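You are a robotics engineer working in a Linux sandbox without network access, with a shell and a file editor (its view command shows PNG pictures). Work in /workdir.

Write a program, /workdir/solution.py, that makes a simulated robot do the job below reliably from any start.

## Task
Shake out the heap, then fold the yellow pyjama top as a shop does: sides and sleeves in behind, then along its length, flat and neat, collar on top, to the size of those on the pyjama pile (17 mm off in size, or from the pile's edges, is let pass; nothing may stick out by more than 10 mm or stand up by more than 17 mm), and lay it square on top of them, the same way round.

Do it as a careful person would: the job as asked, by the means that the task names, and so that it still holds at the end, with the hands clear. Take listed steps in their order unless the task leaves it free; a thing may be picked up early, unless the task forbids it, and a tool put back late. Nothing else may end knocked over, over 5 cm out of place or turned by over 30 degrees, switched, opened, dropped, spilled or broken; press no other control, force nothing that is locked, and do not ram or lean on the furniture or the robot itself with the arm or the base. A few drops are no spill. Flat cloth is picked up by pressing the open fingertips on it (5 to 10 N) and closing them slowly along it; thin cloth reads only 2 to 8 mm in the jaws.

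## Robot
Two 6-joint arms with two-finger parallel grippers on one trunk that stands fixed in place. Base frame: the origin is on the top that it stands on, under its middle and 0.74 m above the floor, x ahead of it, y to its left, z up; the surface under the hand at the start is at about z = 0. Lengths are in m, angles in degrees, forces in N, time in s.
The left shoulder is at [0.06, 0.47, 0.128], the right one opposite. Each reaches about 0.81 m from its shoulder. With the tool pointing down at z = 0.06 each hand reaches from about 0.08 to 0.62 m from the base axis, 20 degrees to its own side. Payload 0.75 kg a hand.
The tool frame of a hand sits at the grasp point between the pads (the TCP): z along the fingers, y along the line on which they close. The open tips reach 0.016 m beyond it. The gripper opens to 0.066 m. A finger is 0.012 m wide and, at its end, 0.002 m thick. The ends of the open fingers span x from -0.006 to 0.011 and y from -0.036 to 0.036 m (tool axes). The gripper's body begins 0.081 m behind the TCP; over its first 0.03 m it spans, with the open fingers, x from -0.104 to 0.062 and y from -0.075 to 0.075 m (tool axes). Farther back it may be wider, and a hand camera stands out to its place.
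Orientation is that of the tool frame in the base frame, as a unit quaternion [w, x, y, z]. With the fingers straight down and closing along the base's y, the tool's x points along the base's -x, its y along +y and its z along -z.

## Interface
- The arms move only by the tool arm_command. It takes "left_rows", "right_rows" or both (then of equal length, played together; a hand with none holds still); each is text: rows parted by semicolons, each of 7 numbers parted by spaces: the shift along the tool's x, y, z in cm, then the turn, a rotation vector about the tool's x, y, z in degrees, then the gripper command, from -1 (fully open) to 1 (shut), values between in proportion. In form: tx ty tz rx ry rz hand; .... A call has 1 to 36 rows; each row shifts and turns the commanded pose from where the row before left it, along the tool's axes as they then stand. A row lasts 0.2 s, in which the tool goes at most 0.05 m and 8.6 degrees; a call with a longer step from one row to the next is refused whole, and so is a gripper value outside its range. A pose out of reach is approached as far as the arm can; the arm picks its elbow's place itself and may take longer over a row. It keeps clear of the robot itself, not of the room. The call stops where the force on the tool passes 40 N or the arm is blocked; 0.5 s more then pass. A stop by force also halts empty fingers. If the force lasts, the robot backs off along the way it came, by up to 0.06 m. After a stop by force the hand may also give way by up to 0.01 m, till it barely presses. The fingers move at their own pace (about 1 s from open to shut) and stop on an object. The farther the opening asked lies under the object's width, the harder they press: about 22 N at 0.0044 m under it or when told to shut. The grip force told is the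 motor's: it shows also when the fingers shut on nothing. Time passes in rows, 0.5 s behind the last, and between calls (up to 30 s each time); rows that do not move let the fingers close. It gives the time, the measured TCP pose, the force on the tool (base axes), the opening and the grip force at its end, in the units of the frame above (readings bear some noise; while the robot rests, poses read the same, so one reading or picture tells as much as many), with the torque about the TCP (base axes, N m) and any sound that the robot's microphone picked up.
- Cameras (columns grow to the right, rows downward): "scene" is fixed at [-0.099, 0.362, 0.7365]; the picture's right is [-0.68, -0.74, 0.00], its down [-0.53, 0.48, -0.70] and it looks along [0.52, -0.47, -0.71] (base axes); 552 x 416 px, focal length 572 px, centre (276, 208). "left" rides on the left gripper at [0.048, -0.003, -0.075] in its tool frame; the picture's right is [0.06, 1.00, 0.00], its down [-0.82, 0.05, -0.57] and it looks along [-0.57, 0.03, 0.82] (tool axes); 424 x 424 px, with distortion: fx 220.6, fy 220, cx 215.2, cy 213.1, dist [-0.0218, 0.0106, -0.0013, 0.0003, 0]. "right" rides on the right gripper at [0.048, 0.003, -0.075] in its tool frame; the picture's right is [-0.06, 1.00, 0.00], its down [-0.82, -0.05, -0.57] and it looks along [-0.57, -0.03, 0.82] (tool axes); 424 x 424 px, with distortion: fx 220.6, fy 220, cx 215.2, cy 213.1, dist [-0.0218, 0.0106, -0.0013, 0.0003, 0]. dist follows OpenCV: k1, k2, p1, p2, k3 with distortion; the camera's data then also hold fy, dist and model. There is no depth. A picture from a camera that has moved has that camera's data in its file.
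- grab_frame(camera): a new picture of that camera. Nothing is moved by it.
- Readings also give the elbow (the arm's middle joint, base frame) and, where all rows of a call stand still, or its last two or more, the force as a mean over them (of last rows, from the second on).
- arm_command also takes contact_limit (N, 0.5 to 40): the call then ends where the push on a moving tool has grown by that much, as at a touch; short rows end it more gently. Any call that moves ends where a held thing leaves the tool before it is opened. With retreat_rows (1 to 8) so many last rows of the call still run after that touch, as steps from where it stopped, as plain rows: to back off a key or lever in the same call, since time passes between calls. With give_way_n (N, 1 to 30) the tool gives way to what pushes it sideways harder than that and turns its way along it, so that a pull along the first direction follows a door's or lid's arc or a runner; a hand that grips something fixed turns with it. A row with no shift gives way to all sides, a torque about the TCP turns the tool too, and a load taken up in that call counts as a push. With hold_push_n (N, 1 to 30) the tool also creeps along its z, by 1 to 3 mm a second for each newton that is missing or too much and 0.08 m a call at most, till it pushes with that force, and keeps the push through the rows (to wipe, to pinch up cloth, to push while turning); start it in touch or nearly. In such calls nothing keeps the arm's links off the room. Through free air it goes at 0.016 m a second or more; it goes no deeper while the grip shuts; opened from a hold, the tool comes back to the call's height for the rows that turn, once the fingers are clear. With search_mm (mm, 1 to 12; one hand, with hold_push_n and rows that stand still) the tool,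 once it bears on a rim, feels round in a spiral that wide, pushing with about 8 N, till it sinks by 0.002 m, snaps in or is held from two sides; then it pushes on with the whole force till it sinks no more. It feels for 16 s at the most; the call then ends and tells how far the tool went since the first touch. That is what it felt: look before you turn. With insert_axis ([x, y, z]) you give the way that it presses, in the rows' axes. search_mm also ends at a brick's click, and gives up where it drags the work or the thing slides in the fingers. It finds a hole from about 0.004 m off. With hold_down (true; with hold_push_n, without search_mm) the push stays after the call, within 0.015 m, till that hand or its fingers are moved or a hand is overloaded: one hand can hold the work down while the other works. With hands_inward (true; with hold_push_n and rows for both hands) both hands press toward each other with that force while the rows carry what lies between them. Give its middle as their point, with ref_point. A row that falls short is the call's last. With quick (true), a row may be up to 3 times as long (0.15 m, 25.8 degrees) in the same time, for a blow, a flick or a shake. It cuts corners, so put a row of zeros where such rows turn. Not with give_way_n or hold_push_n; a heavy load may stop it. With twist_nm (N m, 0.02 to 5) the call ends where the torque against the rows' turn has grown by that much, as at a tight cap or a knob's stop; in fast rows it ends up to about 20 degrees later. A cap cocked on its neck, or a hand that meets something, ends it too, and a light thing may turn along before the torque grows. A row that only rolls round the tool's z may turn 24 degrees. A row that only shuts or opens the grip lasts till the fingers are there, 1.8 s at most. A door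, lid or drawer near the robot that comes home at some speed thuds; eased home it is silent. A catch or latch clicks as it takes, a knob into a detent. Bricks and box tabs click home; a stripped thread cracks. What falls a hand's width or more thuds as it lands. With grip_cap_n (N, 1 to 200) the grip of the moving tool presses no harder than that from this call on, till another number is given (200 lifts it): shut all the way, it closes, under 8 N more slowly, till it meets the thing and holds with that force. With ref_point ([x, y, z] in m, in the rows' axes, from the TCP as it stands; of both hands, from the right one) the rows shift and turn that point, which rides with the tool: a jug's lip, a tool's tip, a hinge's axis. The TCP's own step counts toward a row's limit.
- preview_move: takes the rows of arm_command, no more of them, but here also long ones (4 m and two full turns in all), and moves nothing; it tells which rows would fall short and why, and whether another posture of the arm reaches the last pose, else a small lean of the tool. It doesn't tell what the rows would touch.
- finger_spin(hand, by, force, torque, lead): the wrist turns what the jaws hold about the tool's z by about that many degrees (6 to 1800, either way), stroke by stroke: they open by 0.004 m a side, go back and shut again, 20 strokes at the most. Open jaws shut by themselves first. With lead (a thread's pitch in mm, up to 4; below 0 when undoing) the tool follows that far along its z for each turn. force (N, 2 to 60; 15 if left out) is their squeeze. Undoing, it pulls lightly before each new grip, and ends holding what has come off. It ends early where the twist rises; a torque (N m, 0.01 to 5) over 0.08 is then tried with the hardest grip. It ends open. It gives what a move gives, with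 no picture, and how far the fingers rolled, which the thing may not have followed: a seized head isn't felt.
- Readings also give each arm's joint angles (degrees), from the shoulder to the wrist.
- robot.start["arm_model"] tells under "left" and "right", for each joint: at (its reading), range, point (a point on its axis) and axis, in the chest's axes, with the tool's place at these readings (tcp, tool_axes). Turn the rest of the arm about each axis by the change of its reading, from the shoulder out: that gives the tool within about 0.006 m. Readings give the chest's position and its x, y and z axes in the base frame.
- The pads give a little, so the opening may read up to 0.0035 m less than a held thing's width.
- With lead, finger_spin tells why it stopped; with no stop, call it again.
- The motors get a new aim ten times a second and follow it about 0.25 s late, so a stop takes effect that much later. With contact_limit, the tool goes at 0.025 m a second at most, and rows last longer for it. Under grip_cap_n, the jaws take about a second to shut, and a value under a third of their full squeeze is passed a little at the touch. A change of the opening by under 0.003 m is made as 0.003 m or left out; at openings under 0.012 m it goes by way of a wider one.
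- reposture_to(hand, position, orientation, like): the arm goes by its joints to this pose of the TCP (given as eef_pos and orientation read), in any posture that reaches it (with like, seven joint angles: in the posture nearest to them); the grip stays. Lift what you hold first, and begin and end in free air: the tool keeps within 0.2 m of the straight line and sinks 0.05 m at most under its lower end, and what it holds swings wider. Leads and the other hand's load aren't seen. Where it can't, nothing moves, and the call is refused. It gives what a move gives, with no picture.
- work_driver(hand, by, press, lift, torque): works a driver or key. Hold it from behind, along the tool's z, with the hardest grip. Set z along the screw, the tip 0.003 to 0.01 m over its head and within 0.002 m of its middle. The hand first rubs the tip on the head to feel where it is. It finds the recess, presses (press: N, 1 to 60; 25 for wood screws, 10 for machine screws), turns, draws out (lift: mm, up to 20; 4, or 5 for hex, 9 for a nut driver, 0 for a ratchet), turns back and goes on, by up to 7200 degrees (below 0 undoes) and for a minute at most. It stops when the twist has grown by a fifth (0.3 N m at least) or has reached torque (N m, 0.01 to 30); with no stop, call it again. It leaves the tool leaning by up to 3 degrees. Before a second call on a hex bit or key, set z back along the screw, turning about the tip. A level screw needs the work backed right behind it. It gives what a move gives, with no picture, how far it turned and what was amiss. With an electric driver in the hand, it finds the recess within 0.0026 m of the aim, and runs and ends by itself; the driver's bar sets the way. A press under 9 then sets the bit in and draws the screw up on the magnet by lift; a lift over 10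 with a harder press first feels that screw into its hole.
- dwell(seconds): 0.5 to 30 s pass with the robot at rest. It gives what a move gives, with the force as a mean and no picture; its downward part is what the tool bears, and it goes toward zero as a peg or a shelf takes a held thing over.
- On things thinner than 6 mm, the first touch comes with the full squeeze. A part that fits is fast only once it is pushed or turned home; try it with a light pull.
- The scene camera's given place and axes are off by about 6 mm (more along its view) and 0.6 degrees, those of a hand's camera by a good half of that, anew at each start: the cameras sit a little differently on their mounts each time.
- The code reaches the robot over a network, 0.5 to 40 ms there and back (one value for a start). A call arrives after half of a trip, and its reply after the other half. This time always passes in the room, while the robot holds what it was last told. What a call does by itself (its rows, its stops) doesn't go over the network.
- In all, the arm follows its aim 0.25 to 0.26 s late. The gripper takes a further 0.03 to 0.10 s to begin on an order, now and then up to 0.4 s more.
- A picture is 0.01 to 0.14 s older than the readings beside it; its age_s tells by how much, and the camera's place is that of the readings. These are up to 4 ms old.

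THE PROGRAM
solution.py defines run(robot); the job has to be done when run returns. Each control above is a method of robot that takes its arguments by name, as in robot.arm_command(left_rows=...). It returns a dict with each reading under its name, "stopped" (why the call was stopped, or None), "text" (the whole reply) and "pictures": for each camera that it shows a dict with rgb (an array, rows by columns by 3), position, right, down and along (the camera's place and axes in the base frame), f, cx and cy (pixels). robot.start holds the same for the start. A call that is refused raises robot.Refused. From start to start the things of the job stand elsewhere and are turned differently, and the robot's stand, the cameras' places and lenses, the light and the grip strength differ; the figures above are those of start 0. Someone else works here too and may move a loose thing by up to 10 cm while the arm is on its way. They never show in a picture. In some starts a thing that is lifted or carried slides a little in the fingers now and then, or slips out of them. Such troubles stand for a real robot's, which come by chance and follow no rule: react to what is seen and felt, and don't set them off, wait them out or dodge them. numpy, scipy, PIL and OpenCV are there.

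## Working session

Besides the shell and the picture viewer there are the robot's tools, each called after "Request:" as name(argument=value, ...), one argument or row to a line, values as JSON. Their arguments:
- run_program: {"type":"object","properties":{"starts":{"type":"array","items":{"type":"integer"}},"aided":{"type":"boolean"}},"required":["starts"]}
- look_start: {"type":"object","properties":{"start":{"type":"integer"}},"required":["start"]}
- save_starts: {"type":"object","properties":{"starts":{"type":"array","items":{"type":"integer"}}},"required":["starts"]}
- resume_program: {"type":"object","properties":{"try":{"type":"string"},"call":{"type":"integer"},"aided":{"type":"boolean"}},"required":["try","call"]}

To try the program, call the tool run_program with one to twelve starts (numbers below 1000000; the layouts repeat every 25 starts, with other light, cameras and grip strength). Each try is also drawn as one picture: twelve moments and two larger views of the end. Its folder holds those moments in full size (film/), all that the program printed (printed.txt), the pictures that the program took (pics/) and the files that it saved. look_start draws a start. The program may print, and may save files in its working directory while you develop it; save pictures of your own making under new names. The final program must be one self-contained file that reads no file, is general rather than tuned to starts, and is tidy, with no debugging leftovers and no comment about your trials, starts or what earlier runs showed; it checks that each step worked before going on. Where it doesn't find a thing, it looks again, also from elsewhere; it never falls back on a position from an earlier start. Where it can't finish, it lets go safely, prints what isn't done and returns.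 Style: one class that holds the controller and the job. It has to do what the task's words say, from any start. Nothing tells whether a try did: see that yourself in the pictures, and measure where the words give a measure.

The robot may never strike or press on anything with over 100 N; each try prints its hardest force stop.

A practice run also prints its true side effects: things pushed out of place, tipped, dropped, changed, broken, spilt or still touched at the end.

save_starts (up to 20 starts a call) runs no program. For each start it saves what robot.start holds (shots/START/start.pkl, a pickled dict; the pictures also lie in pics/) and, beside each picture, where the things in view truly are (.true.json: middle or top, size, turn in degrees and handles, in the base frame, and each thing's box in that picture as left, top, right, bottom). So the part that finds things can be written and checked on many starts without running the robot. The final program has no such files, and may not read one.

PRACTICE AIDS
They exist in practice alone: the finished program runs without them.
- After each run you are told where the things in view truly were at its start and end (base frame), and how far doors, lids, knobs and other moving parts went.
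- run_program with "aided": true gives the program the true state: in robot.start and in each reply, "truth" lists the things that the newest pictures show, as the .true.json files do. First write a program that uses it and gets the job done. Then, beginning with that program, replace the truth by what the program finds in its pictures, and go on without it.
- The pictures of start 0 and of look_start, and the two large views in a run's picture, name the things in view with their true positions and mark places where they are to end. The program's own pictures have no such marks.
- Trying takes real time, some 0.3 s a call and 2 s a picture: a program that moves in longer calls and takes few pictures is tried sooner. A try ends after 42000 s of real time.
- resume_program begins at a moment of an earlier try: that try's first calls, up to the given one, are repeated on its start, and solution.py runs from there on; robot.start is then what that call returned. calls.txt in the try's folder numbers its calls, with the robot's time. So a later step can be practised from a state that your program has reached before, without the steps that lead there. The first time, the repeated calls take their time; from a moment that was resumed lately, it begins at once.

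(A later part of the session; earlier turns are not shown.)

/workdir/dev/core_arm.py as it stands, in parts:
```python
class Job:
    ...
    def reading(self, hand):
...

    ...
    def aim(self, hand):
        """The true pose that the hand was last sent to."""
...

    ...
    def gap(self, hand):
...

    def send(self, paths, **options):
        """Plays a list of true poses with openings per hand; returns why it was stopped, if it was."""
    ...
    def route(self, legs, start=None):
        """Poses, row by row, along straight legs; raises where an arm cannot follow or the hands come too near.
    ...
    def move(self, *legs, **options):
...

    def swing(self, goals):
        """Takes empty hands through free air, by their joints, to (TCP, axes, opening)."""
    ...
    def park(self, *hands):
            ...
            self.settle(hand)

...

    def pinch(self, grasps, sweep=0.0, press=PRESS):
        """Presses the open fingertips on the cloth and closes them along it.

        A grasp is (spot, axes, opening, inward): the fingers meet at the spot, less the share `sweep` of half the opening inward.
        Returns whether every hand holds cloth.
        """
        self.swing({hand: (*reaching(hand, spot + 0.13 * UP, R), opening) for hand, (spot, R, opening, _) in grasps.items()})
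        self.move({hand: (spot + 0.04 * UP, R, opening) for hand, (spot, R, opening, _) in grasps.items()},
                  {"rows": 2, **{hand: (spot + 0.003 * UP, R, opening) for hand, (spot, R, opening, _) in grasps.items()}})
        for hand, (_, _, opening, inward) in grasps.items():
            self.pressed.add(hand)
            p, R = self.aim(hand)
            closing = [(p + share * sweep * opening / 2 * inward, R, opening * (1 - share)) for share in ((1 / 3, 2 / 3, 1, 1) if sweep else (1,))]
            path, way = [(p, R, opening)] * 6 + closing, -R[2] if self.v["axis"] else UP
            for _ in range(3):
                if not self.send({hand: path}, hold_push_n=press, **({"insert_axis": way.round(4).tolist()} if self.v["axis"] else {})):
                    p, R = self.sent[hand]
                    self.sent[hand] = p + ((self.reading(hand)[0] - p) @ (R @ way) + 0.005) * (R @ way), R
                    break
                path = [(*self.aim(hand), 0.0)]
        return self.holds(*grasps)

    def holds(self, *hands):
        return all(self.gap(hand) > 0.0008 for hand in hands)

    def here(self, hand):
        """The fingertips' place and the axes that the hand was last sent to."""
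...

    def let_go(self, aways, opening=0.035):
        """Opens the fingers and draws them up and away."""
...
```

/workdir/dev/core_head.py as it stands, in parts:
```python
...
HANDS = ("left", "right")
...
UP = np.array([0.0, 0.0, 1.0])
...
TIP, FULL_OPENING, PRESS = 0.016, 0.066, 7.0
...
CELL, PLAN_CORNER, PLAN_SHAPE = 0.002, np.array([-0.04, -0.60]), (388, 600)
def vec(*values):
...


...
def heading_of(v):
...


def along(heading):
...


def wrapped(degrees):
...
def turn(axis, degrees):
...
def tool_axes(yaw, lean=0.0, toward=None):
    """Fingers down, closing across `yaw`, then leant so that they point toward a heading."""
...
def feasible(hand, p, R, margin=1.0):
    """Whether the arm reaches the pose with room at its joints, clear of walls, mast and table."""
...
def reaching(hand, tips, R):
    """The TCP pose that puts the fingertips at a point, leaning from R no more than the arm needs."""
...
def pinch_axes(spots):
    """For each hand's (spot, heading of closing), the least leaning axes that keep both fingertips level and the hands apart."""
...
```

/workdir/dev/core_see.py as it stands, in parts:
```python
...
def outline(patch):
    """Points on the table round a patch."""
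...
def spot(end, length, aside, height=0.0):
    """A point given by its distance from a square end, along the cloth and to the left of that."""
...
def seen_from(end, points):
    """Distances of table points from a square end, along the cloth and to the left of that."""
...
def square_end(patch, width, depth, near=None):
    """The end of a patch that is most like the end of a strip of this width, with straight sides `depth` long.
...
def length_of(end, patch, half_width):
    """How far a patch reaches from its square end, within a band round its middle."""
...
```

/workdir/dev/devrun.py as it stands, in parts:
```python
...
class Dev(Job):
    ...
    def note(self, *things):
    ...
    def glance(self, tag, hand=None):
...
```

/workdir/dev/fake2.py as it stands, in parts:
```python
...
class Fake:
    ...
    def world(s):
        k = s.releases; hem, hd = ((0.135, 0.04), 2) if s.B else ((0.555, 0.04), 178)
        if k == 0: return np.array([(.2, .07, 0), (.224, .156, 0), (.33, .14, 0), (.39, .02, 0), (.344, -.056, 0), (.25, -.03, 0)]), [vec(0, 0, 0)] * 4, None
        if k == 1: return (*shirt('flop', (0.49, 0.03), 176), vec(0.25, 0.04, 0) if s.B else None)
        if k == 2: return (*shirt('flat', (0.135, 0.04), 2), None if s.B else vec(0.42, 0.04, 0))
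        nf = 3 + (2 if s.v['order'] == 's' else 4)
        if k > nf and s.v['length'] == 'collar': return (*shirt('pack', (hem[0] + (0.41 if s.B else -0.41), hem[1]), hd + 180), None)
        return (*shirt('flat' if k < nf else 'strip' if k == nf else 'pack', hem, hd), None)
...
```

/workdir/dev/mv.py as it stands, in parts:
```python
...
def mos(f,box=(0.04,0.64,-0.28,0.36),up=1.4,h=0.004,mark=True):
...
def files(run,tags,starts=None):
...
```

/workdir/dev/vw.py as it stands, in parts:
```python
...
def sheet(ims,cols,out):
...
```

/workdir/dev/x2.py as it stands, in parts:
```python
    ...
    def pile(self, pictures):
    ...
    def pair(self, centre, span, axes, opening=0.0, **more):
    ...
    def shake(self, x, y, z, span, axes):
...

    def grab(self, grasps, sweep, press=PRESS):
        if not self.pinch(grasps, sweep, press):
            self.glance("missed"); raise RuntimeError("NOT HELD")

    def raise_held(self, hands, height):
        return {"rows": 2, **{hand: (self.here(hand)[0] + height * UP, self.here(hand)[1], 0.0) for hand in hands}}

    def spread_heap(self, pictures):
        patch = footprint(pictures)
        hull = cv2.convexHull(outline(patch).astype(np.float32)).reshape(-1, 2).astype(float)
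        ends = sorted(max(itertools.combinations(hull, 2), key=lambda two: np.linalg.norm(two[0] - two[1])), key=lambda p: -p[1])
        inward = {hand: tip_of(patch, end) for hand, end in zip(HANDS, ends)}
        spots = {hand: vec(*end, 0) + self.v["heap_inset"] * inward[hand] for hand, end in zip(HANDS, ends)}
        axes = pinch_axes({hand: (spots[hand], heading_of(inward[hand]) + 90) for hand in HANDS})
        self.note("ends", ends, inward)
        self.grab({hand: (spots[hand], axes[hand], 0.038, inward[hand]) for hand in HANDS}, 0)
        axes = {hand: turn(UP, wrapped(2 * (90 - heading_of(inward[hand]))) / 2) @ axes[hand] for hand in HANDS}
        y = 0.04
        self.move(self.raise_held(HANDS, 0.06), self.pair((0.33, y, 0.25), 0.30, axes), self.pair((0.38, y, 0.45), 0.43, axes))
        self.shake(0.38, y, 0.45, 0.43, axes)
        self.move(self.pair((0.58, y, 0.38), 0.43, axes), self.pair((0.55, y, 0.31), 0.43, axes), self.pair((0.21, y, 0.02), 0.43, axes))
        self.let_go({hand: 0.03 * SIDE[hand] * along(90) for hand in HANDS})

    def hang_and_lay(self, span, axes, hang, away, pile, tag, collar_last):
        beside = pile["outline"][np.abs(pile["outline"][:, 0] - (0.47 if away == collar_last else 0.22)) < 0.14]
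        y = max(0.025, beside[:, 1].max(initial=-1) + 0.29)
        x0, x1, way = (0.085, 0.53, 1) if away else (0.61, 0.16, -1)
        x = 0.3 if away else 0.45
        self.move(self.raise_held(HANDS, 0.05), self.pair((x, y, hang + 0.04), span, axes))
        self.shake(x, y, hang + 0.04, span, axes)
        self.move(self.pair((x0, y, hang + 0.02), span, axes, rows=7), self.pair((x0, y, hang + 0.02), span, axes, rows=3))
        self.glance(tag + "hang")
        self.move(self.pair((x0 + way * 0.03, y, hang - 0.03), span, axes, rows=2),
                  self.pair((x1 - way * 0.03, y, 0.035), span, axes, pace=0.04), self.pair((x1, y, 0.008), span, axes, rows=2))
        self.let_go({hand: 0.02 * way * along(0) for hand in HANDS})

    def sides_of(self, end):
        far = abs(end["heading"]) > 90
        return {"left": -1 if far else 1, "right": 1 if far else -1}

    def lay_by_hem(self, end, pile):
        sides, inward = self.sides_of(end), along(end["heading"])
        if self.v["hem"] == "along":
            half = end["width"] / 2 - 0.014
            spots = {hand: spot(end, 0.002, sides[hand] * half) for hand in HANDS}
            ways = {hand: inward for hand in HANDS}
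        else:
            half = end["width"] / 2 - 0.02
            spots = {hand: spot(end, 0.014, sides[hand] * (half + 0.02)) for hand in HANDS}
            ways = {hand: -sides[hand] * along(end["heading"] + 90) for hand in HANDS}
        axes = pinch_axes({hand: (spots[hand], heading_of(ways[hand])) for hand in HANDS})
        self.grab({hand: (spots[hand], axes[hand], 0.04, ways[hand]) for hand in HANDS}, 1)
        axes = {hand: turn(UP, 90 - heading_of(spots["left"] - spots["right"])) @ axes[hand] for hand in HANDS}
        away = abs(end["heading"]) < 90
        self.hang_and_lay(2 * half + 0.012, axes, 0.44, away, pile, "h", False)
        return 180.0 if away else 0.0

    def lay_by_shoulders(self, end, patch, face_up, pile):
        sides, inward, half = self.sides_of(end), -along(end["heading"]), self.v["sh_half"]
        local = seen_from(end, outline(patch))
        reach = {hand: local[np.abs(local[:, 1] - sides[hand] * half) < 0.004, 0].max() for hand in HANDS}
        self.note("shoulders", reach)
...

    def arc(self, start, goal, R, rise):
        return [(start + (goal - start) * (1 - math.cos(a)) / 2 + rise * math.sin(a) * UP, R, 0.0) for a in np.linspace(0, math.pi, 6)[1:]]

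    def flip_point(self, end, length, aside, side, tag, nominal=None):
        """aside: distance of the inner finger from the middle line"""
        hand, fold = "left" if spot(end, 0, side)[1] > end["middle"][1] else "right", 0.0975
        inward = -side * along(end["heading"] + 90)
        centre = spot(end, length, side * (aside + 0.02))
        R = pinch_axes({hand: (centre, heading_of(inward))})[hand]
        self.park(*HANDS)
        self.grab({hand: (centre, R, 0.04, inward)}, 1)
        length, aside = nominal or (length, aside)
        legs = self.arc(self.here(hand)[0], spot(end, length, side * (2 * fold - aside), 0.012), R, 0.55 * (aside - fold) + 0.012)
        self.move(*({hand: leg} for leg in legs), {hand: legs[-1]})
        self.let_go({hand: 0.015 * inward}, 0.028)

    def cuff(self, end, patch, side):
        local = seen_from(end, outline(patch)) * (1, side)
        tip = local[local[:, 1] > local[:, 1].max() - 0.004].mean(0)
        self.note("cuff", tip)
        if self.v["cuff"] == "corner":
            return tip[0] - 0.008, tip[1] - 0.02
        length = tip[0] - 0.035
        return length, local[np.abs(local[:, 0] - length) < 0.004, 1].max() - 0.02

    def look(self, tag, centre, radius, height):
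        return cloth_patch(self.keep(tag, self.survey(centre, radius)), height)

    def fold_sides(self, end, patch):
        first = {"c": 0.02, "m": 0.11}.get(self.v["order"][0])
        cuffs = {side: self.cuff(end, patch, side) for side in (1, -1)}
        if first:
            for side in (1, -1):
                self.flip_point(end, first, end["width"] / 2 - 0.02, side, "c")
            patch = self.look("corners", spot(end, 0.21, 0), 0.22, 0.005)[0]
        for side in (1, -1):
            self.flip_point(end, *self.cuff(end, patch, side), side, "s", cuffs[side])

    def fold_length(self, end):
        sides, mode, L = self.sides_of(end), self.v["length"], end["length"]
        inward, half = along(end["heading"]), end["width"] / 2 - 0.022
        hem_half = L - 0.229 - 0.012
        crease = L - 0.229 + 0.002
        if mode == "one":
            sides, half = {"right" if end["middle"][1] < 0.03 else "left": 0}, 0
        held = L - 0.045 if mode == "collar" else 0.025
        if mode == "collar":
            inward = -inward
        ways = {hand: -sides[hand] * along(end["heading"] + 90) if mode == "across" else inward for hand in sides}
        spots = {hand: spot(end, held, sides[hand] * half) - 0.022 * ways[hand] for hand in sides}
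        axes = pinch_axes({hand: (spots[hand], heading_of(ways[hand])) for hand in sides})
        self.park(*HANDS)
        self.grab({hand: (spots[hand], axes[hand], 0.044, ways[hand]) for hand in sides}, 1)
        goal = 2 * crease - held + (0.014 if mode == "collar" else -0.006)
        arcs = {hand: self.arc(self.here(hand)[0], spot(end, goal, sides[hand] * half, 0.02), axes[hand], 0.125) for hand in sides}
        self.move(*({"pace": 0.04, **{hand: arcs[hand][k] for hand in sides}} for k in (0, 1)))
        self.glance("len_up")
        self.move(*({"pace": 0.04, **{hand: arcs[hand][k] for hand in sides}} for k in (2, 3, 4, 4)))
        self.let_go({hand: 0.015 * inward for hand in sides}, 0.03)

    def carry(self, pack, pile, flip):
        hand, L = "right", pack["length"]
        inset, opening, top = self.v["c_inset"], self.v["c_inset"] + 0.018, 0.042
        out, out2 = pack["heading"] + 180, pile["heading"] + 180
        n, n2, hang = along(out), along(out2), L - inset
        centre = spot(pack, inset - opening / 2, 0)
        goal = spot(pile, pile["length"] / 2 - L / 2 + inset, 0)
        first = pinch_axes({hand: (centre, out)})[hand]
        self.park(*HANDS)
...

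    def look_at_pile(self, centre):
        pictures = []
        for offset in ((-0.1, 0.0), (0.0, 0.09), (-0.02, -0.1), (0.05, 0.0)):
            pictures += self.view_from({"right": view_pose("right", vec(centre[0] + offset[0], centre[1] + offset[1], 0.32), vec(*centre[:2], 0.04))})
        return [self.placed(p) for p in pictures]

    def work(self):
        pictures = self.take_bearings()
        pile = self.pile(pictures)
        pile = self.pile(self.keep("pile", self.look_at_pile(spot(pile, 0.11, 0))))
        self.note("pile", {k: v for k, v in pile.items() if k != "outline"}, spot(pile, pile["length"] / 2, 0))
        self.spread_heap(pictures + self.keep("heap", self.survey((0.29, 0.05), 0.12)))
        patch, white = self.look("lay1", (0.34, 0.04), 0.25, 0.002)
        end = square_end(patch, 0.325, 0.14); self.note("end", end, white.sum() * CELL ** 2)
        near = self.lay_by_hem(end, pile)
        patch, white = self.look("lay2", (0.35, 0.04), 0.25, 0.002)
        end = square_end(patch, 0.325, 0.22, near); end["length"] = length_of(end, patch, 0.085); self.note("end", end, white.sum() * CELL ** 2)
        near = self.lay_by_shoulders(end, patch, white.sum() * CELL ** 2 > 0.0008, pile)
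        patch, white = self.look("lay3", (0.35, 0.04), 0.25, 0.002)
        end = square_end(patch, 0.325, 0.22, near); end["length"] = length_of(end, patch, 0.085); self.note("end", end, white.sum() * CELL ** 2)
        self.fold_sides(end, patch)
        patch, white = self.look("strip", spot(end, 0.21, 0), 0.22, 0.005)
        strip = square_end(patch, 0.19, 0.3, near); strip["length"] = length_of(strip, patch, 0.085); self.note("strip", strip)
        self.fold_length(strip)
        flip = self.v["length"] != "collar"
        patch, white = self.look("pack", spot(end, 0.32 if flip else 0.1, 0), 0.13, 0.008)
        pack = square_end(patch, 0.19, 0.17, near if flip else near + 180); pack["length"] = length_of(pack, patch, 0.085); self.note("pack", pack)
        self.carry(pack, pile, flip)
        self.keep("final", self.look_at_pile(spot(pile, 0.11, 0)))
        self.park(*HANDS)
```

View /workdir/pics/v.png

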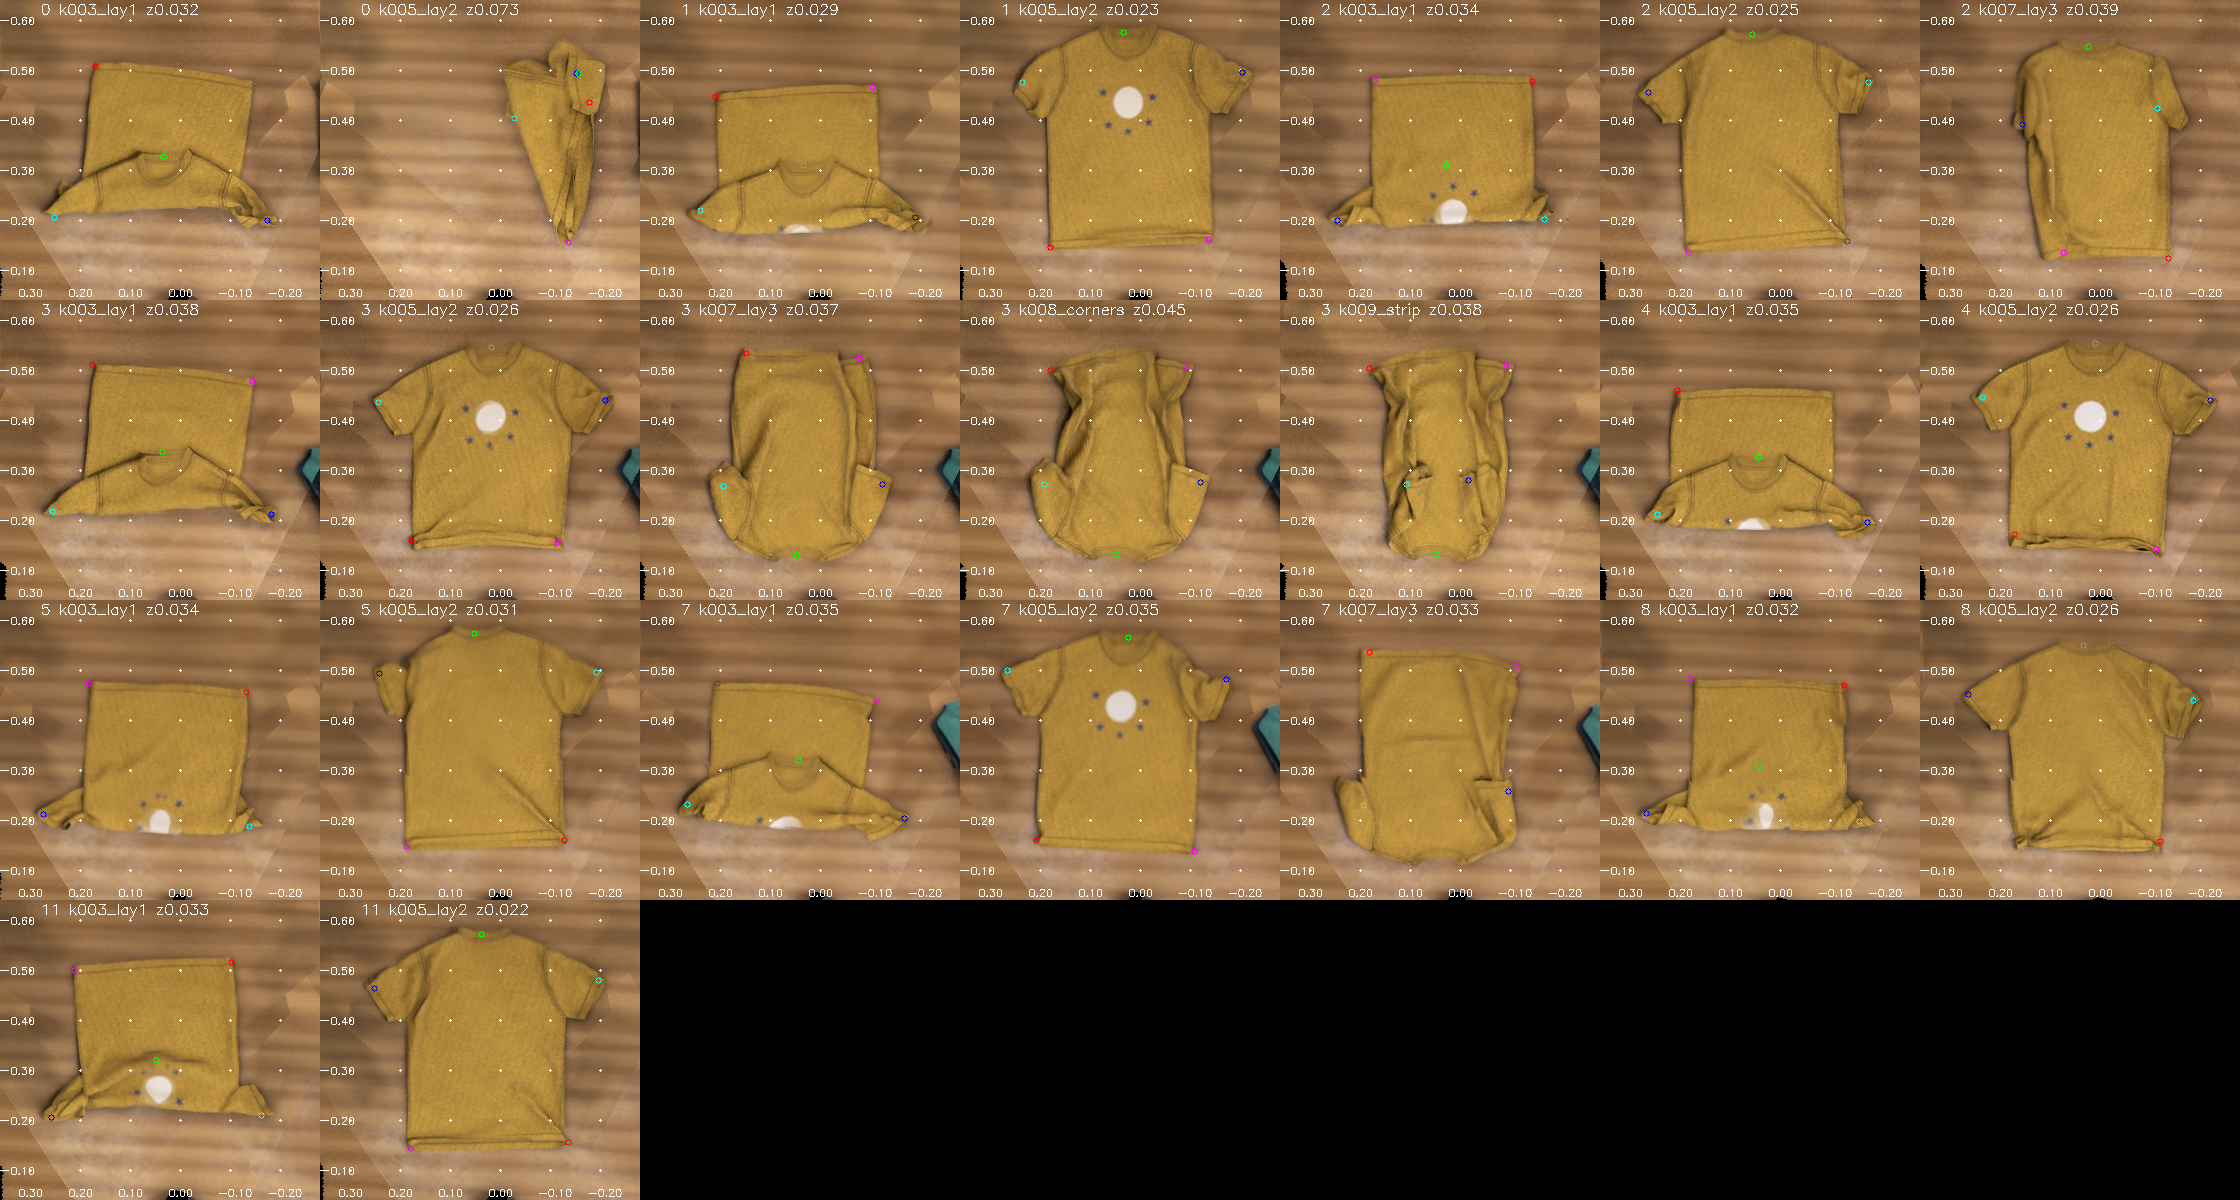

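```bash
cd /workdir
python3 - <<'E'
s=open('dev/core_arm.py').read()
old=s[s.index("    def pinch("):s.index("    def holds(")]
new='''    def pinch(self, grasps, style=None, least=0.0015):
        """Presses the open fingertips on the cloth at its edge and closes them along it, deeper in after a miss.

        A grasp is (point of the edge, direction into the cloth, axes). Returns how far from the edge each hand holds.
        """
        first, opening, sweep, tilt, press = style or self.v["style"]
        poses = {hand: (edge + (first - opening / 2) * inward, turn(np.cross(inward, UP), tilt) @ R) for hand, (edge, inward, R) in grasps.items()}
        self.swing({hand: (*reaching(hand, p + 0.13 * UP, R), opening) for hand, (p, R) in poses.items()})
        self.move({hand: (p + 0.03 * UP, R, opening) for hand, (p, R) in poses.items()})
        depths = {}
        for hand, (centre, R) in poses.items():
            inward, across = grasps[hand][1], np.cross(UP, grasps[hand][1])
            for deeper, aside in ((0, 0), (0.004, 0.004), (0.008, -0.004), (0.013, 0)):
                tips = centre + deeper * inward + aside * across
                self.move({hand: (tips + 0.02 * UP, R, opening)}, {"rows": 2, hand: (tips + 0.003 * UP, R, opening)})
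                self.press_and_close(hand, sweep * opening / 2 * inward, press)
                self.note("PINCH", self.stage, hand, (first, opening, sweep, tilt, press), deeper, self.gap(hand))
                if self.gap(hand) >= least:
                    depths[hand] = first + deeper
                    break
                self.move({hand: (self.here(hand)[0], R, 0.02)}, {hand: (self.here(hand)[0] + 0.02 * UP, R, 0.02)})
            else:
                raise RuntimeError("the fingers get no hold on the cloth")
        return depths

    def press_and_close(self, hand, shift, press):
        (p, R), opening = self.aim(hand), self.opening[hand]
        path = [(p, R, opening)] * 5 + [(p + min(k, 6) / 6 * shift, R, opening * max(0, 1 - (k - 1) / 6)) for k in range(1, 9)]
        self.pressed.add(hand)
        if self.send({hand: path}, hold_push_n=press, insert_axis=(-R[2]).round(4).tolist()):
            self.send({hand: [(*self.aim(hand), 0.0)]})
        else:
            p, R = self.sent[hand]
            self.sent[hand] = vec(p[0], p[1], self.reading(hand)[0][2] - 0.005), R

'''
s=s.replace(old,new)
open('dev/core_arm.py','w').write(s)

s=open('dev/x2.py').read()
def cut(a,b,new):
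    global s
    s=s[:s.index(a)]+new+s[s.index(b):]
cut("    def grab(","    def raise_held(","")
cut("        spots = {hand: vec(*end, 0) + self.v","        y = 0.04\n",'''        spots = {hand: vec(*end, 0) + self.v["heap_inset"] * inward[hand] for hand, end in zip(HANDS, ends)}
        ways = {hand: np.cross(UP, inward[hand]) for hand in HANDS}
        axes = pinch_axes({hand: (spots[hand], heading_of(ways[hand])) for hand in HANDS})
        self.stage = "heap"
        self.pinch({hand: (spots[hand], ways[hand], axes[hand]) for hand in HANDS}, (0.019, 0.038, 0, 0, 7))
        axes = {hand: turn(UP, wrapped(2 * (90 - heading_of(inward[hand]))) / 2) @ axes[hand] for hand in HANDS}
''')
cut("    def hang_and_lay(","    def sides_of(","")
cut("    def lay_by_hem(","    def arc(",'''    def lay_by_hem(self, end, pile):
        sides, inward, half = self.sides_of(end), along(end["heading"]), end["width"] / 2 - 0.016
        edges = {hand: spot(end, 0.0, sides[hand] * half) for hand in HANDS}
        axes = pinch_axes({hand: (edges[hand], end["heading"]) for hand in HANDS})
        self.stage = "hem"
        self.pinch({hand: (edges[hand], inward, axes[hand]) for hand in HANDS})
        axes = {hand: turn(UP, 90 - heading_of(edges["left"] - edges["right"])) @ axes[hand] for hand in HANDS}
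        away, span, hang = abs(end["heading"]) < 90, 2 * half + 0.012, 0.43
        beside = pile["outline"][np.abs(pile["outline"][:, 0] - (0.22 if away else 0.47)) < 0.14]
        y = max(0.025, beside[:, 1].max(initial=-1) + 0.29)
        x0, x1, way = (0.095, 0.535, 1) if away else (0.62, 0.18, -1)
        x = 0.3 if away else 0.45
        self.move(self.raise_held(HANDS, 0.05), self.pair((x, y, hang + 0.04), span, axes))
        self.shake(x, y, hang + 0.04, span, axes)
        self.move(self.pair((x0, y, hang + 0.02), span, axes, rows=7), self.pair((x0, y, hang + 0.02), span, axes, rows=3),
                  self.pair((x0 + way * 0.03, y, hang - 0.03), span, axes, rows=2),
                  self.pair((x1 - way * 0.03, y, 0.035), span, axes, pace=0.04), self.pair((x1, y, 0.008), span, axes, rows=2))
        self.let_go({hand: 0.025 * way * along(0) for hand in HANDS})
        return 180.0 if away else 0.0

''')
cut("    def flip_point(","    def look(",'''    def flip_point(self, end, length, aside, side, tag, nominal=None):
        hand, fold = "left" if spot(end, 0, side)[1] > end["middle"][1] else "right", 0.0975
        inward, edge = -side * along(end["heading"] + 90), spot(end, length, side * aside)
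        R = pinch_axes({hand: (edge, heading_of(inward))})[hand]
        self.park(*HANDS)
        self.stage = tag
        depth = self.pinch({hand: (edge, inward, R)})[hand]
        length, aside = nominal or (length, aside)
        aside -= depth
        legs = self.arc(self.here(hand)[0], spot(end, length, side * (2 * fold - aside), 0.012), R, 0.6 * (aside - fold) + 0.012)
        self.move(*({hand: leg} for leg in legs), {hand: legs[-1]})
        self.let_go({hand: 0.02 * inward}, 0.028)

    def cuff(self, end, patch, side):
        local = seen_from(end, outline(patch)) * (1, side)
        tip = local[local[:, 1] > local[:, 1].max() - 0.004].mean(0)
        length = tip[0] - (0.012 if self.v["cuff"] == "corner" else 0.035)
        self.note("cuff", tip)
        return length, local[np.abs(local[:, 0] - length) < 0.004, 1].max()

''')
cut("    def fold_sides(","    def look_at_pile(",'''    def fold_sides(self, end, patch):
        first = {"c": 0.02, "m": 0.06}.get(self.v["order"][0])
        cuffs = {side: self.cuff(end, patch, side) for side in (1, -1)}
        if first:
            for side in (1, -1):
                self.flip_point(end, first, end["width"] / 2, side, "corner")
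            patch = self.look("corners", spot(end, 0.21, 0), 0.22, 0.005)[0]
        for side in (1, -1):
            self.flip_point(end, *self.cuff(end, patch, side), side, "cuff", cuffs[side])

    def fold_length(self, end, patch):
        sides, mode, L = self.sides_of(end), self.v["length"], end["length"]
        inward, half = along(end["heading"]), min(end["width"], 0.2) / 2 - 0.022
        crease = L - 0.229 + 0.002
        if mode == "one":
            sides, half = {"right" if end["middle"][1] < 0.03 else "left": 0}, 0
        if mode == "collar":
            inward = -inward
        local = seen_from(end, outline(patch))
        rims = {hand: local[np.abs(local[:, 1] - sides[hand] * half) < 0.004, 0] for hand in sides}
        rims = {hand: rim.max() if mode == "collar" else rim.min() for hand, rim in rims.items()}
        edges = {hand: spot(end, rims[hand], sides[hand] * half) for hand in sides}
        axes = pinch_axes({hand: (edges[hand], heading_of(inward)) for hand in sides})
        self.park(*HANDS)
        self.stage = "len_" + mode
        depths = self.pinch({hand: (edges[hand], inward, axes[hand]) for hand in sides})
        goals = {hand: 2 * crease - rims[hand] + (depths[hand] + 0.014 if mode == "collar" else -depths[hand] - 0.006) for hand in sides}
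        arcs = {hand: self.arc(self.here(hand)[0], spot(end, goals[hand], sides[hand] * half, 0.02), axes[hand], 0.125) for hand in sides}
        self.move(*({"pace": 0.04, **{hand: arcs[hand][k] for hand in sides}} for k in (0, 1)))
        self.glance("len_up")
        self.move(*({"pace": 0.04, **{hand: arcs[hand][k] for hand in sides}} for k in (2, 3, 4, 4)))
        self.let_go({hand: 0.02 * inward for hand in sides}, 0.03)

    def carry(self, pack, pile, flip):
        hand, L = "right", pack["length"]
        inset, top = self.v["c_style"][0], 0.042
        out, out2 = pack["heading"] + 180, pile["heading"] + 180
        n, n2, hang = along(out), along(out2), L - inset
        edge = spot(pack, 0, 0)
        centre = spot(pack, 0.01, 0)
        goal = spot(pile, pile["length"] / 2 - L / 2 + inset, 0)
        first = pinch_axes({hand: (centre, out)})[hand]
        self.park(*HANDS)
        twist = wrapped(out2 - out - 180 * flip)
        for R, twist in itertools.product((first, first @ turn(UP, 180)), (twist, twist - math.copysign(360, twist))):
            lifted = centre - 0.7 * hang * n + (hang + top + 0.05) * UP
            over = goal - (hang + 0.02) * n2 + (hang + top + 0.04) * UP
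            level = turn(UP, twist) @ tool_axes(heading_of(R[:, 1]) - 90)
            legs = [{"rows": 2, hand: (centre - 0.03 * n + 0.05 * UP, R, 0.0)}, {hand: (lifted, R, 0.0)}]
            legs += [{"pace": 0.04, hand: (lifted + s * (over - lifted), turn(UP, s * twist) @ tool_axes(heading_of(R[:, 1]) - 90), 0.0)} for s in (1 / 3, 2 / 3, 1)]
            down = [{"pace": 0.03, hand: (goal - 0.025 * n2 + (top + 0.035) * UP, level, 0.0)}, {"rows": 2, hand: (goal + (top + 0.012) * UP, level, 0.0)}]
            try:
                if not feasible(hand, centre - TIP * R[:, 2], R): continue
                self.route(legs + down, {hand: (centre - TIP * R[:, 2], R, 0.0)})
                break
            except RuntimeError as e:
                self.note("carry option", e)
        self.stage = "pack"
        self.pinch({hand: (edge, -n, R)}, self.v["c_style"])
        self.move(*legs[:2]); self.glance("pack_up")
        self.move(*legs[2:]); self.glance("pack_over")
        self.move(*down); self.glance("pack_down")
        self.let_go({hand: 0.01 * n2})

''')
cut("        near = self.lay_by_hem(end, pile)","        self.fold_sides(end, patch)",'''        for k in (2, 3, 4):
            near = self.lay_by_hem(end, pile)
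            patch, white = self.look(f"lay{k}", (0.36, 0.04), 0.25, 0.002)
            end = square_end(patch, 0.325, 0.22, near); end["length"] = length_of(end, patch, 0.085); self.note("end", end, white.sum() * CELL ** 2)
            if white.sum() * CELL ** 2 < 0.0008:
                break
''')
s=s.replace("self.fold_length(strip)","self.fold_length(strip, patch)")
open('dev/x3.py','w').write(s)
s=open('dev/fake2.py').read()
s=s.replace("nf = 3 + (2","if s.B and k > 1: k += 1\n        nf = 3 + (2").replace("if k == 2: return","if k == 2 and not s.B: return").replace("(0.135, 0.04)","(0.165, 0.04)")
open('dev/fake2.py','w').write(s)
E
cat > dev/v3.py <<'E'

def variant(s):
    k = [0, 2, 1, 5, 3, 8, 4, 9, 6, 11, 7, 10].index(s)
    return dict(heap_inset=0.018, style=((0.026, 0.04, 1, 0, 7), (0.026, 0.04, 1, 4, 7), (0.026, 0.036, 0.3, 0, 7), (0.033, 0.032, 1, 0, 7))[(k + k // 4) % 4],
                order=("cs", "s", "ms")[k // 2 % 3], cuff=("corner", "middle")[(k + k // 6) % 2],
                length=("two", "collar", "one")[(k + k // 6) % 3], c_style=((0.032, 0.05, 1, 0, 7), (0.045, 0.05, 1, 0, 10), (0.045, 0.06, 1, 5, 7))[k % 3])
E
dev/mk x3.py devrun.py v3.py; dev/fk; python3 - <<'E'
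exec(open('/workdir/dev/v3.py').read())
for s in range(12): print(s,*variant(s).values())
E
```

```text
sim time 283 releases 9
sim time 243 releases 7
failed the cloth lies where the hands cannot pinch it
sim time 188 releases 6
sim time 282 releases 9
sim time 282 releases 9
sim time 218 releases 6
sim time 250 releases 7
sim time 273 releases 9
sim time 243 releases 8
infeasible 218.34999999999988 right [0.414 0.046 0.019] [ 53.5408  66.8384  18.4014   6.1817  86.8956 -38.1681]
sim time 245 releases 8
sim time 282 releases 9
failed the cloth lies where the hands cannot pinch it
sim time 157 releases 4
0 0.018 (0.026, 0.04, 1, 0, 7) cs corner two (0.032, 0.05, 1, 0, 7)
1 0.018 (0.026, 0.036, 0.3, 0, 7) s corner one (0.045, 0.06, 1, 5, 7)
2 0.018 (0.026, 0.04, 1, 4, 7) cs middle collar (0.045, 0.05, 1, 0, 10)
3 0.018 (0.026, 0.04, 1, 4, 7) ms corner collar (0.045, 0.05, 1, 0, 10)
4 0.018 (0.033, 0.032, 1, 0, 7) cs middle collar (0.032, 0.05, 1, 0, 7)
5 0.018 (0.033, 0.032, 1, 0, 7) s middle two (0.032, 0.05, 1, 0, 7)
6 0.018 (0.026, 0.036, 0.3, 0, 7) s middle two (0.045, 0.06, 1, 5, 7)
7 0.018 (0.026, 0.04, 1, 0, 7) ms middle one (0.045, 0.05, 1, 0, 10)
8 0.018 (0.026, 0.036, 0.3, 0, 7) ms middle one (0.045, 0.06, 1, 5, 7)
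9 0.018 (0.026, 0.04, 1, 0, 7) cs corner one (0.045, 0.05, 1, 0, 10)
10 0.018 (0.026, 0.04, 1, 4, 7) ms corner two (0.045, 0.06, 1, 5, 7)
11 0.018 (0.033, 0.032, 1, 0, 7) s corner collar (0.032, 0.05, 1, 0, 7)
```

```bash
cd /workdir; sed -i 's/length=("two", "collar", "one")\[(k + k \/\/ 6) % 3\]/length={2: "two", 11: "one"}.get(s) or ("two", "collar", "one")[(k + k \/\/ 6) % 3]/' dev/v3.py; dev/mk x3.py devrun.py v3.py; dev/fk
```

```text
sim time 283 releases 9
sim time 243 releases 7
infeasible 225.34999999999994 right [0.415 0.046 0.019] [ 53.5116  67.0356  18.0072   6.2073  87.1125 -38.3432]
sim time 251 releases 8
sim time 282 releases 9
sim time 282 releases 9
sim time 218 releases 6
sim time 250 releases 7
sim time 273 releases 9
sim time 243 releases 8
infeasible 218.34999999999988 right [0.414 0.046 0.019] [ 53.5408  66.8384  18.4014   6.1817  86.8956 -38.1681]
sim time 245 releases 8
sim time 282 releases 9
sim time 211 releases 6
```

Request:
run_program(
  starts=[0,1,2,3,4,5,6,7,8,9,10,11],
  aided=true,
)

```text
start 0: the program ran to its end; ended at 332 s after 235 calls; force stops 0; side effects: none; picture: runs/011_start0/film.png
truly, at the start (base frame, m): yellow pyjama top middle [0.288, 0.057, 0.032], its own corners (two of the hem, then the upper outer ends) [[0.209, 0.053, 0.001], [0.281, 0.062, 0.001], [0.337, -0.041, 0.001], [0.233, 0.134, 0.001]], the middle of its top edge [0.372, 0.035, 0.005], 20% lying open; folded pyjama top middle [0.374, -0.37, 0.031], turned -88.0 degrees; folded pyjama top middle [0.384, -0.365, 0.01], turned -91.0 degrees
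truly, at the end (base frame, m): yellow pyjama top middle [0.396, -0.378, 0.059], its own corners (two of the hem, then the upper outer ends) [[0.432, -0.337, 0.043], [0.474, -0.45, 0.041], [0.437, -0.341, 0.052], [0.498, -0.315, 0.032]], the middle of its top edge [0.49, -0.37, 0.035], 28% lying open; folded pyjama top middle [0.374, -0.37, 0.031], turned -88.0 degrees; folded pyjama top middle [0.384, -0.365, 0.01], turned -91.0 degrees
0 real 2206

start 1: the program ran to its end; ended at 302 s after 208 calls; force stops 0; side effects: none; picture: runs/011_start1/film.png
truly, at the start (base frame, m): yellow pyjama top middle [0.288, 0.057, 0.032], its own corners (two of the hem, then the upper outer ends) [[0.209, 0.053, 0.001], [0.281, 0.062, 0.001], [0.337, -0.041, 0.001], [0.233, 0.134, 0.001]], the middle of its top edge [0.372, 0.035, 0.005], 20% lying open; folded pyjama top middle [0.317, -0.428, 0.031], turned -75.0 degrees; folded pyjama top middle [0.326, -0.415, 0.01], turned -77.0 degrees
truly, at the end (base frame, m): yellow pyjama top middle [0.319, -0.424, 0.062], its own corners (two of the hem, then the upper outer ends) [[0.246, -0.489, 0.046], [0.405, -0.433, 0.043], [0.354, -0.42, 0.057], [0.337, -0.408, 0.057]], the middle of its top edge [0.385, -0.415, 0.046], 26% lying open; folded pyjama top middle [0.317, -0.428, 0.031], turned -75.0 degrees; folded pyjama top middle [0.326, -0.415, 0.01], turned -77.0 degrees
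1 real 2189

start 2: the program ran to its end; ended at 300 s after 215 calls; force stops 0; side effects: none; picture: runs/011_start2/film.png
truly, at the start (base frame, m): yellow pyjama top middle [0.282, 0.039, 0.032], its own corners (two of the hem, then the upper outer ends) [[0.361, 0.044, 0.001], [0.289, 0.035, 0.001], [0.233, 0.137, 0.001], [0.337, -0.038, 0.001]], the middle of its top edge [0.198, 0.061, 0.005], 20% lying open; folded pyjama top middle [0.385, -0.43, 0.031], turned -69.0 degrees; folded pyjama top middle [0.393, -0.422, 0.01], turned -71.0 degrees
truly, at the end (base frame, m): yellow pyjama top middle [0.408, -0.412, 0.058], its own corners (two of the hem, then the upper outer ends) [[0.432, -0.3, 0.028], [0.477, -0.427, 0.043], [0.533, -0.384, 0.032], [0.507, -0.351, 0.049]], the middle of its top edge [0.478, -0.391, 0.048], 29% lying open; folded pyjama top middle [0.385, -0.43, 0.031], turned -69.0 degrees; folded pyjama top middle [0.393, -0.422, 0.01], turned -71.0 degrees
2 real 2184

start 3: the program ran to its end; ended at 346 s after 235 calls; force stops 0; side effects: none; picture: runs/011_start3/film.png
truly, at the start (base frame, m): yellow pyjama top middle [0.288, 0.057, 0.032], its own corners (two of the hem, then the upper outer ends) [[0.209, 0.053, 0.001], [0.281, 0.062, 0.001], [0.337, -0.041, 0.001], [0.233, 0.134, 0.001]], the middle of its top edge [0.372, 0.035, 0.005], 20% lying open; folded pyjama top middle [0.266, -0.358, 0.031], turned -59.0 degrees; folded pyjama top middle [0.271, -0.353, 0.01], turned -61.0 degrees
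truly, at the end (base frame, m): yellow pyjama top middle [0.279, -0.363, 0.061], its own corners (two of the hem, then the upper outer ends) [[0.364, -0.261, 0.004], [0.415, -0.359, 0.021], [0.25, -0.374, 0.069], [0.244, -0.339, 0.066]], the middle of its top edge [0.346, -0.335, 0.074], 24% lying open; folded pyjama top middle [0.266, -0.358, 0.031], turned -59.0 degrees; folded pyjama top middle [0.271, -0.353, 0.01], turned -61.0 degrees
3 real 2494

start 4: the program ran to its end; ended at 336 s after 235 calls; force stops 0; side effects: none; picture: runs/011_start4/film.png
truly, at the start (base frame, m): yellow pyjama top middle [0.288, 0.057, 0.032], its own corners (two of the hem, then the upper outer ends) [[0.209, 0.053, 0.001], [0.281, 0.062, 0.001], [0.337, -0.041, 0.001], [0.233, 0.134, 0.001]], the middle of its top edge [0.372, 0.035, 0.005], 20% lying open; folded pyjama top middle [0.457, -0.412, 0.031], turned -117.0 degrees; folded pyjama top middle [0.466, -0.408, 0.01], turned -119.0 degrees
truly, at the end (base frame, m): yellow pyjama top middle [0.484, -0.427, 0.065], its own corners (two of the hem, then the upper outer ends) [[0.591, -0.361, 0.028], [0.565, -0.412, 0.043], [0.5, -0.474, 0.042], [0.495, -0.424, 0.077]], the middle of its top edge [0.517, -0.498, 0.059], 22% lying open; folded pyjama top middle [0.457, -0.412, 0.031], turned -117.0 degrees; folded pyjama top middle [0.466, -0.408, 0.01], turned -119.0 degrees
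4 real 2427

start 5: the program ran to its end; ended at 268 s after 190 calls; force stops 0; side effects: none; picture: runs/011_start5/film.png
truly, at the start (base frame, m): yellow pyjama top middle [0.282, 0.039, 0.032], its own corners (two of the hem, then the upper outer ends) [[0.361, 0.043, 0.001], [0.289, 0.034, 0.001], [0.233, 0.137, 0.001], [0.337, -0.038, 0.001]], the middle of its top edge [0.198, 0.061, 0.005], 20% lying open; folded pyjama top middle [0.359, -0.411, 0.031], turned -77.0 degrees; folded pyjama top middle [0.369, -0.399, 0.01], turned -80.0 degrees
truly, at the end (base frame, m): yellow pyjama top middle [0.388, -0.407, 0.06], its own corners (two of the hem, then the upper outer ends) [[0.425, -0.344, 0.045], [0.486, -0.432, 0.032], [0.513, -0.421, 0.012], [0.454, -0.308, 0.036]], the middle of its top edge [0.413, -0.38, 0.043], 28% lying open; folded pyjama top middle [0.359, -0.411, 0.031], turned -77.0 degrees; folded pyjama top middle [0.369, -0.399, 0.01], turned -80.0 degrees
5 real 2033

start 6: the program ran to its end; ended at 290 s after 210 calls; force stops 0; side effects: none; picture: runs/011_start6/film.png
truly, at the start (base frame, m): yellow pyjama top middle [0.288, 0.057, 0.032], its own corners (two of the hem, then the upper outer ends) [[0.209, 0.053, 0.001], [0.281, 0.062, 0.001], [0.337, -0.041, 0.001], [0.233, 0.134, 0.001]], the middle of its top edge [0.372, 0.035, 0.005], 20% lying open; folded pyjama top middle [0.373, -0.425, 0.031], turned -90.0 degrees; folded pyjama top middle [0.383, -0.422, 0.01], turned -92.0 degrees
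truly, at the end (base frame, m): yellow pyjama top middle [0.39, -0.433, 0.064], its own corners (two of the hem, then the upper outer ends) [[0.473, -0.327, 0.046], [0.477, -0.497, 0.037], [0.426, -0.426, 0.059], [0.423, -0.401, 0.057]], the middle of its top edge [0.468, -0.427, 0.043], 25% lying open; folded pyjama top middle [0.373, -0.425, 0.031], turned -90.0 degrees; folded pyjama top middle [0.383, -0.422, 0.01], turned -92.0 degrees
6 real 2060

start 7: the program ran to its end; ended at 329 s after 233 calls; force stops 0; side effects: none; picture: runs/011_start7/film.png
truly, at the start (base frame, m): yellow pyjama top middle [0.288, 0.057, 0.032], its own corners (two of the hem, then the upper outer ends) [[0.209, 0.053, 0.001], [0.281, 0.062, 0.001], [0.337, -0.041, 0.001], [0.233, 0.134, 0.001]], the middle of its top edge [0.372, 0.035, 0.005], 20% lying open; folded pyjama top middle [0.347, -0.354, 0.031], turned -61.0 degrees; folded pyjama top middle [0.353, -0.349, 0.01], turned -64.0 degrees
truly, at the end (base frame, m): yellow pyjama top middle [0.376, -0.336, 0.059], its own corners (two of the hem, then the upper outer ends) [[0.411, -0.28, 0.046], [0.478, -0.384, 0.033], [0.467, -0.334, 0.041], [0.458, -0.246, 0.006]], the middle of its top edge [0.407, -0.331, 0.044], 28% lying open; folded pyjama top middle [0.347, -0.354, 0.031], turned -61.0 degrees; folded pyjama top middle [0.353, -0.349, 0.01], turned -64.0 degrees
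7 real 2312

start 8: the program ran to its end; ended at 275 s after 216 calls; force stops 0; side effects: none; picture: runs/011_start8/film.png
truly, at the start (base frame, m): yellow pyjama top middle [0.282, 0.039, 0.032], its own corners (two of the hem, then the upper outer ends) [[0.361, 0.043, 0.001], [0.289, 0.034, 0.001], [0.233, 0.137, 0.001], [0.337, -0.038, 0.001]], the middle of its top edge [0.198, 0.061, 0.005], 20% lying open; folded pyjama top middle [0.44, -0.411, 0.031], turned -89.0 degrees; folded pyjama top middle [0.45, -0.408, 0.01], turned -92.0 degrees
truly, at the end (base frame, m): yellow pyjama top middle [0.466, -0.419, 0.061], its own corners (two of the hem, then the upper outer ends) [[0.566, -0.359, 0.037], [0.543, -0.444, 0.043], [0.574, -0.439, 0.025], [0.475, -0.441, 0.054]], the middle of its top edge [0.499, -0.408, 0.05], 25% lying open; folded pyjama top middle [0.44, -0.412, 0.031], turned -89.0 degrees; folded pyjama top middle [0.45, -0.408, 0.01], turned -92.0 degrees
8 real 1884

start 9: the program ran to its end; ended at 277 s after 212 calls; force stops 0; side effects: none; picture: runs/011_start9/film.png
truly, at the start (base frame, m): yellow pyjama top middle [0.282, 0.039, 0.032], its own corners (two of the hem, then the upper outer ends) [[0.361, 0.043, 0.001], [0.289, 0.034, 0.001], [0.233, 0.137, 0.001], [0.337, -0.038, 0.001]], the middle of its top edge [0.198, 0.061, 0.005], 20% lying open; folded pyjama top middle [0.285, -0.353, 0.031], turned -92.0 degrees; folded pyjama top middle [0.295, -0.352, 0.01], turned -95.0 degrees
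truly, at the end (base frame, m): yellow pyjama top middle [0.306, -0.359, 0.061], its own corners (two of the hem, then the upper outer ends) [[0.365, -0.309, 0.043], [0.354, -0.393, 0.043], [0.416, -0.424, 0.042], [0.411, -0.287, 0.011]], the middle of its top edge [0.348, -0.329, 0.048], 26% lying open; folded pyjama top middle [0.285, -0.353, 0.031], turned -92.0 degrees; folded pyjama top middle [0.295, -0.352, 0.01], turned -95.0 degrees
9 real 1951

start 10: the program ran to its end; ended at 321 s after 235 calls; force stops 0; side effects: none; picture: runs/011_start10/film.png
truly, at the start (base frame, m): yellow pyjama top middle [0.288, 0.057, 0.032], its own corners (two of the hem, then the upper outer ends) [[0.209, 0.053, 0.001], [0.281, 0.062, 0.001], [0.337, -0.041, 0.001], [0.233, 0.134, 0.001]], the middle of its top edge [0.372, 0.035, 0.005], 20% lying open; folded pyjama top middle [0.398, -0.376, 0.031], turned -75.0 degrees; folded pyjama top middle [0.407, -0.364, 0.01], turned -77.0 degrees
truly, at the end (base frame, m): yellow pyjama top middle [0.409, -0.378, 0.064], its own corners (two of the hem, then the upper outer ends) [[0.469, -0.269, 0.024], [0.511, -0.419, 0.043], [0.436, -0.345, 0.06], [0.438, -0.36, 0.045]], the middle of its top edge [0.462, -0.349, 0.043], 25% lying open; folded pyjama top middle [0.398, -0.376, 0.031], turned -75.0 degrees; folded pyjama top middle [0.407, -0.364, 0.01], turned -77.0 degrees
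10 real 2117

start 11: the program ran to its end; ended at 258 s after 187 calls; force stops 0; side effects: none; picture: runs/011_start11/film.png
truly, at the start (base frame, m): yellow pyjama top middle [0.282, 0.039, 0.032], its own corners (two of the hem, then the upper outer ends) [[0.361, 0.044, 0.001], [0.289, 0.035, 0.001], [0.233, 0.137, 0.001], [0.337, -0.038, 0.001]], the middle of its top edge [0.198, 0.061, 0.005], 20% lying open; folded pyjama top middle [0.462, -0.45, 0.031], turned -87.0 degrees; folded pyjama top middle [0.473, -0.445, 0.01], turned -90.0 degrees
truly, at the end (base frame, m): yellow pyjama top middle [0.484, -0.445, 0.053], its own corners (two of the hem, then the upper outer ends) [[0.56, -0.384, 0.045], [0.589, -0.504, 0.015], [0.464, -0.44, 0.065], [0.555, -0.337, 0.001]], the middle of its top edge [0.562, -0.439, 0.045], 31% lying open; folded pyjama top middle [0.462, -0.45, 0.031], turned -87.0 degrees; folded pyjama top middle [0.473, -0.445, 0.01], turned -90.0 degrees
11 real 1802
```

```bash
cd /workdir; cat > dev/pn <<'E'
#!/bin/bash
# pn RUN: pinch gaps per start
for d in $(ls -d /workdir/runs/$1_start* | sort -V); do echo -n "${d##*start}: "; grep PINCH $d/log.txt | sed -E 's/.*PINCH //; s/\(.*\)//' | awk '{ if ($1!=l) printf " %s", $1; l=$1; printf " %s%.1f", ($3>0?"+":""), $4*1000 }'; echo; done
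E
chmod +x dev/pn; dev/pn 011; python3 - <<'E'
exec(open('/workdir/dev/mv.py').read().split("if __name__")[0])
ims=[]
for s in range(12):
    fs=files('011',['lay2','lay3'],[str(s)])[-1:]+files('011',['strip','pack'],[str(s)])
    ims+=[mos(f,(0.07,0.63,-0.22,0.30),1.25) for f in fs]
vw.sheet(ims,6,'/workdir/pics/v.png')
E
```

```text
0:  heap 3.3 4.4 hem 2.4 2.4 3.3 4.6 corner 3.3 3.7 cuff 2.9 4.0 len_two 2.6 4.0 pack 3.7
1:  heap 3.6 6.2 hem 2.1 3.1 2.9 2.9 cuff 5.2 4.7 len_one 5.5 pack 4.2
2:  heap 3.6 6.6 hem 2.4 4.8 corner 4.9 2.6 cuff 1.9 2.4 len_two 6.0 4.9 pack 8.2
3:  heap 4.3 4.6 hem 4.9 4.3 2.7 4.3 corner 2.7 2.7 cuff 2.2 3.2 len_collar 4.3 1.6 pack 8.1
4:  heap 3.0 4.6 hem 3.3 2.8 3.0 3.9 corner 4.2 3.4 cuff 4.6 3.8 len_collar 3.2 2.5 pack 7.6
5:  heap 6.1 6.5 hem 3.4 4.2 cuff 3.4 3.8 len_two 3.8 4.6 pack 8.4
6:  heap 3.3 4.8 hem 2.2 2.2 2.9 3.3 cuff 1.8 2.2 len_two 5.3 2.9 pack 4.0
7:  heap 3.4 4.6 hem 5.3 5.9 2.7 4.2 corner 4.4 2.3 cuff 3.8 4.4 len_one 3.8 pack 8.4
8:  heap 3.5 3.1 hem 2.0 2.0 corner 2.3 0.0 +2.0 cuff 1.6 2.3 len_one 2.3 pack 6.2
9:  heap 6.1 6.5 hem 3.8 1.6 corner 2.0 2.2 cuff 1.6 7.4 len_one 1.6 pack 8.8
10:  heap 3.1 4.4 hem 2.3 3.1 3.1 3.6 corner 2.1 2.1 cuff 3.1 2.6 len_two 1.8 4.4 pack 4.2
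11:  heap 5.7 3.2 hem 3.4 4.2 cuff 5.0 6.4 len_one 3.9 pack 3.2
```

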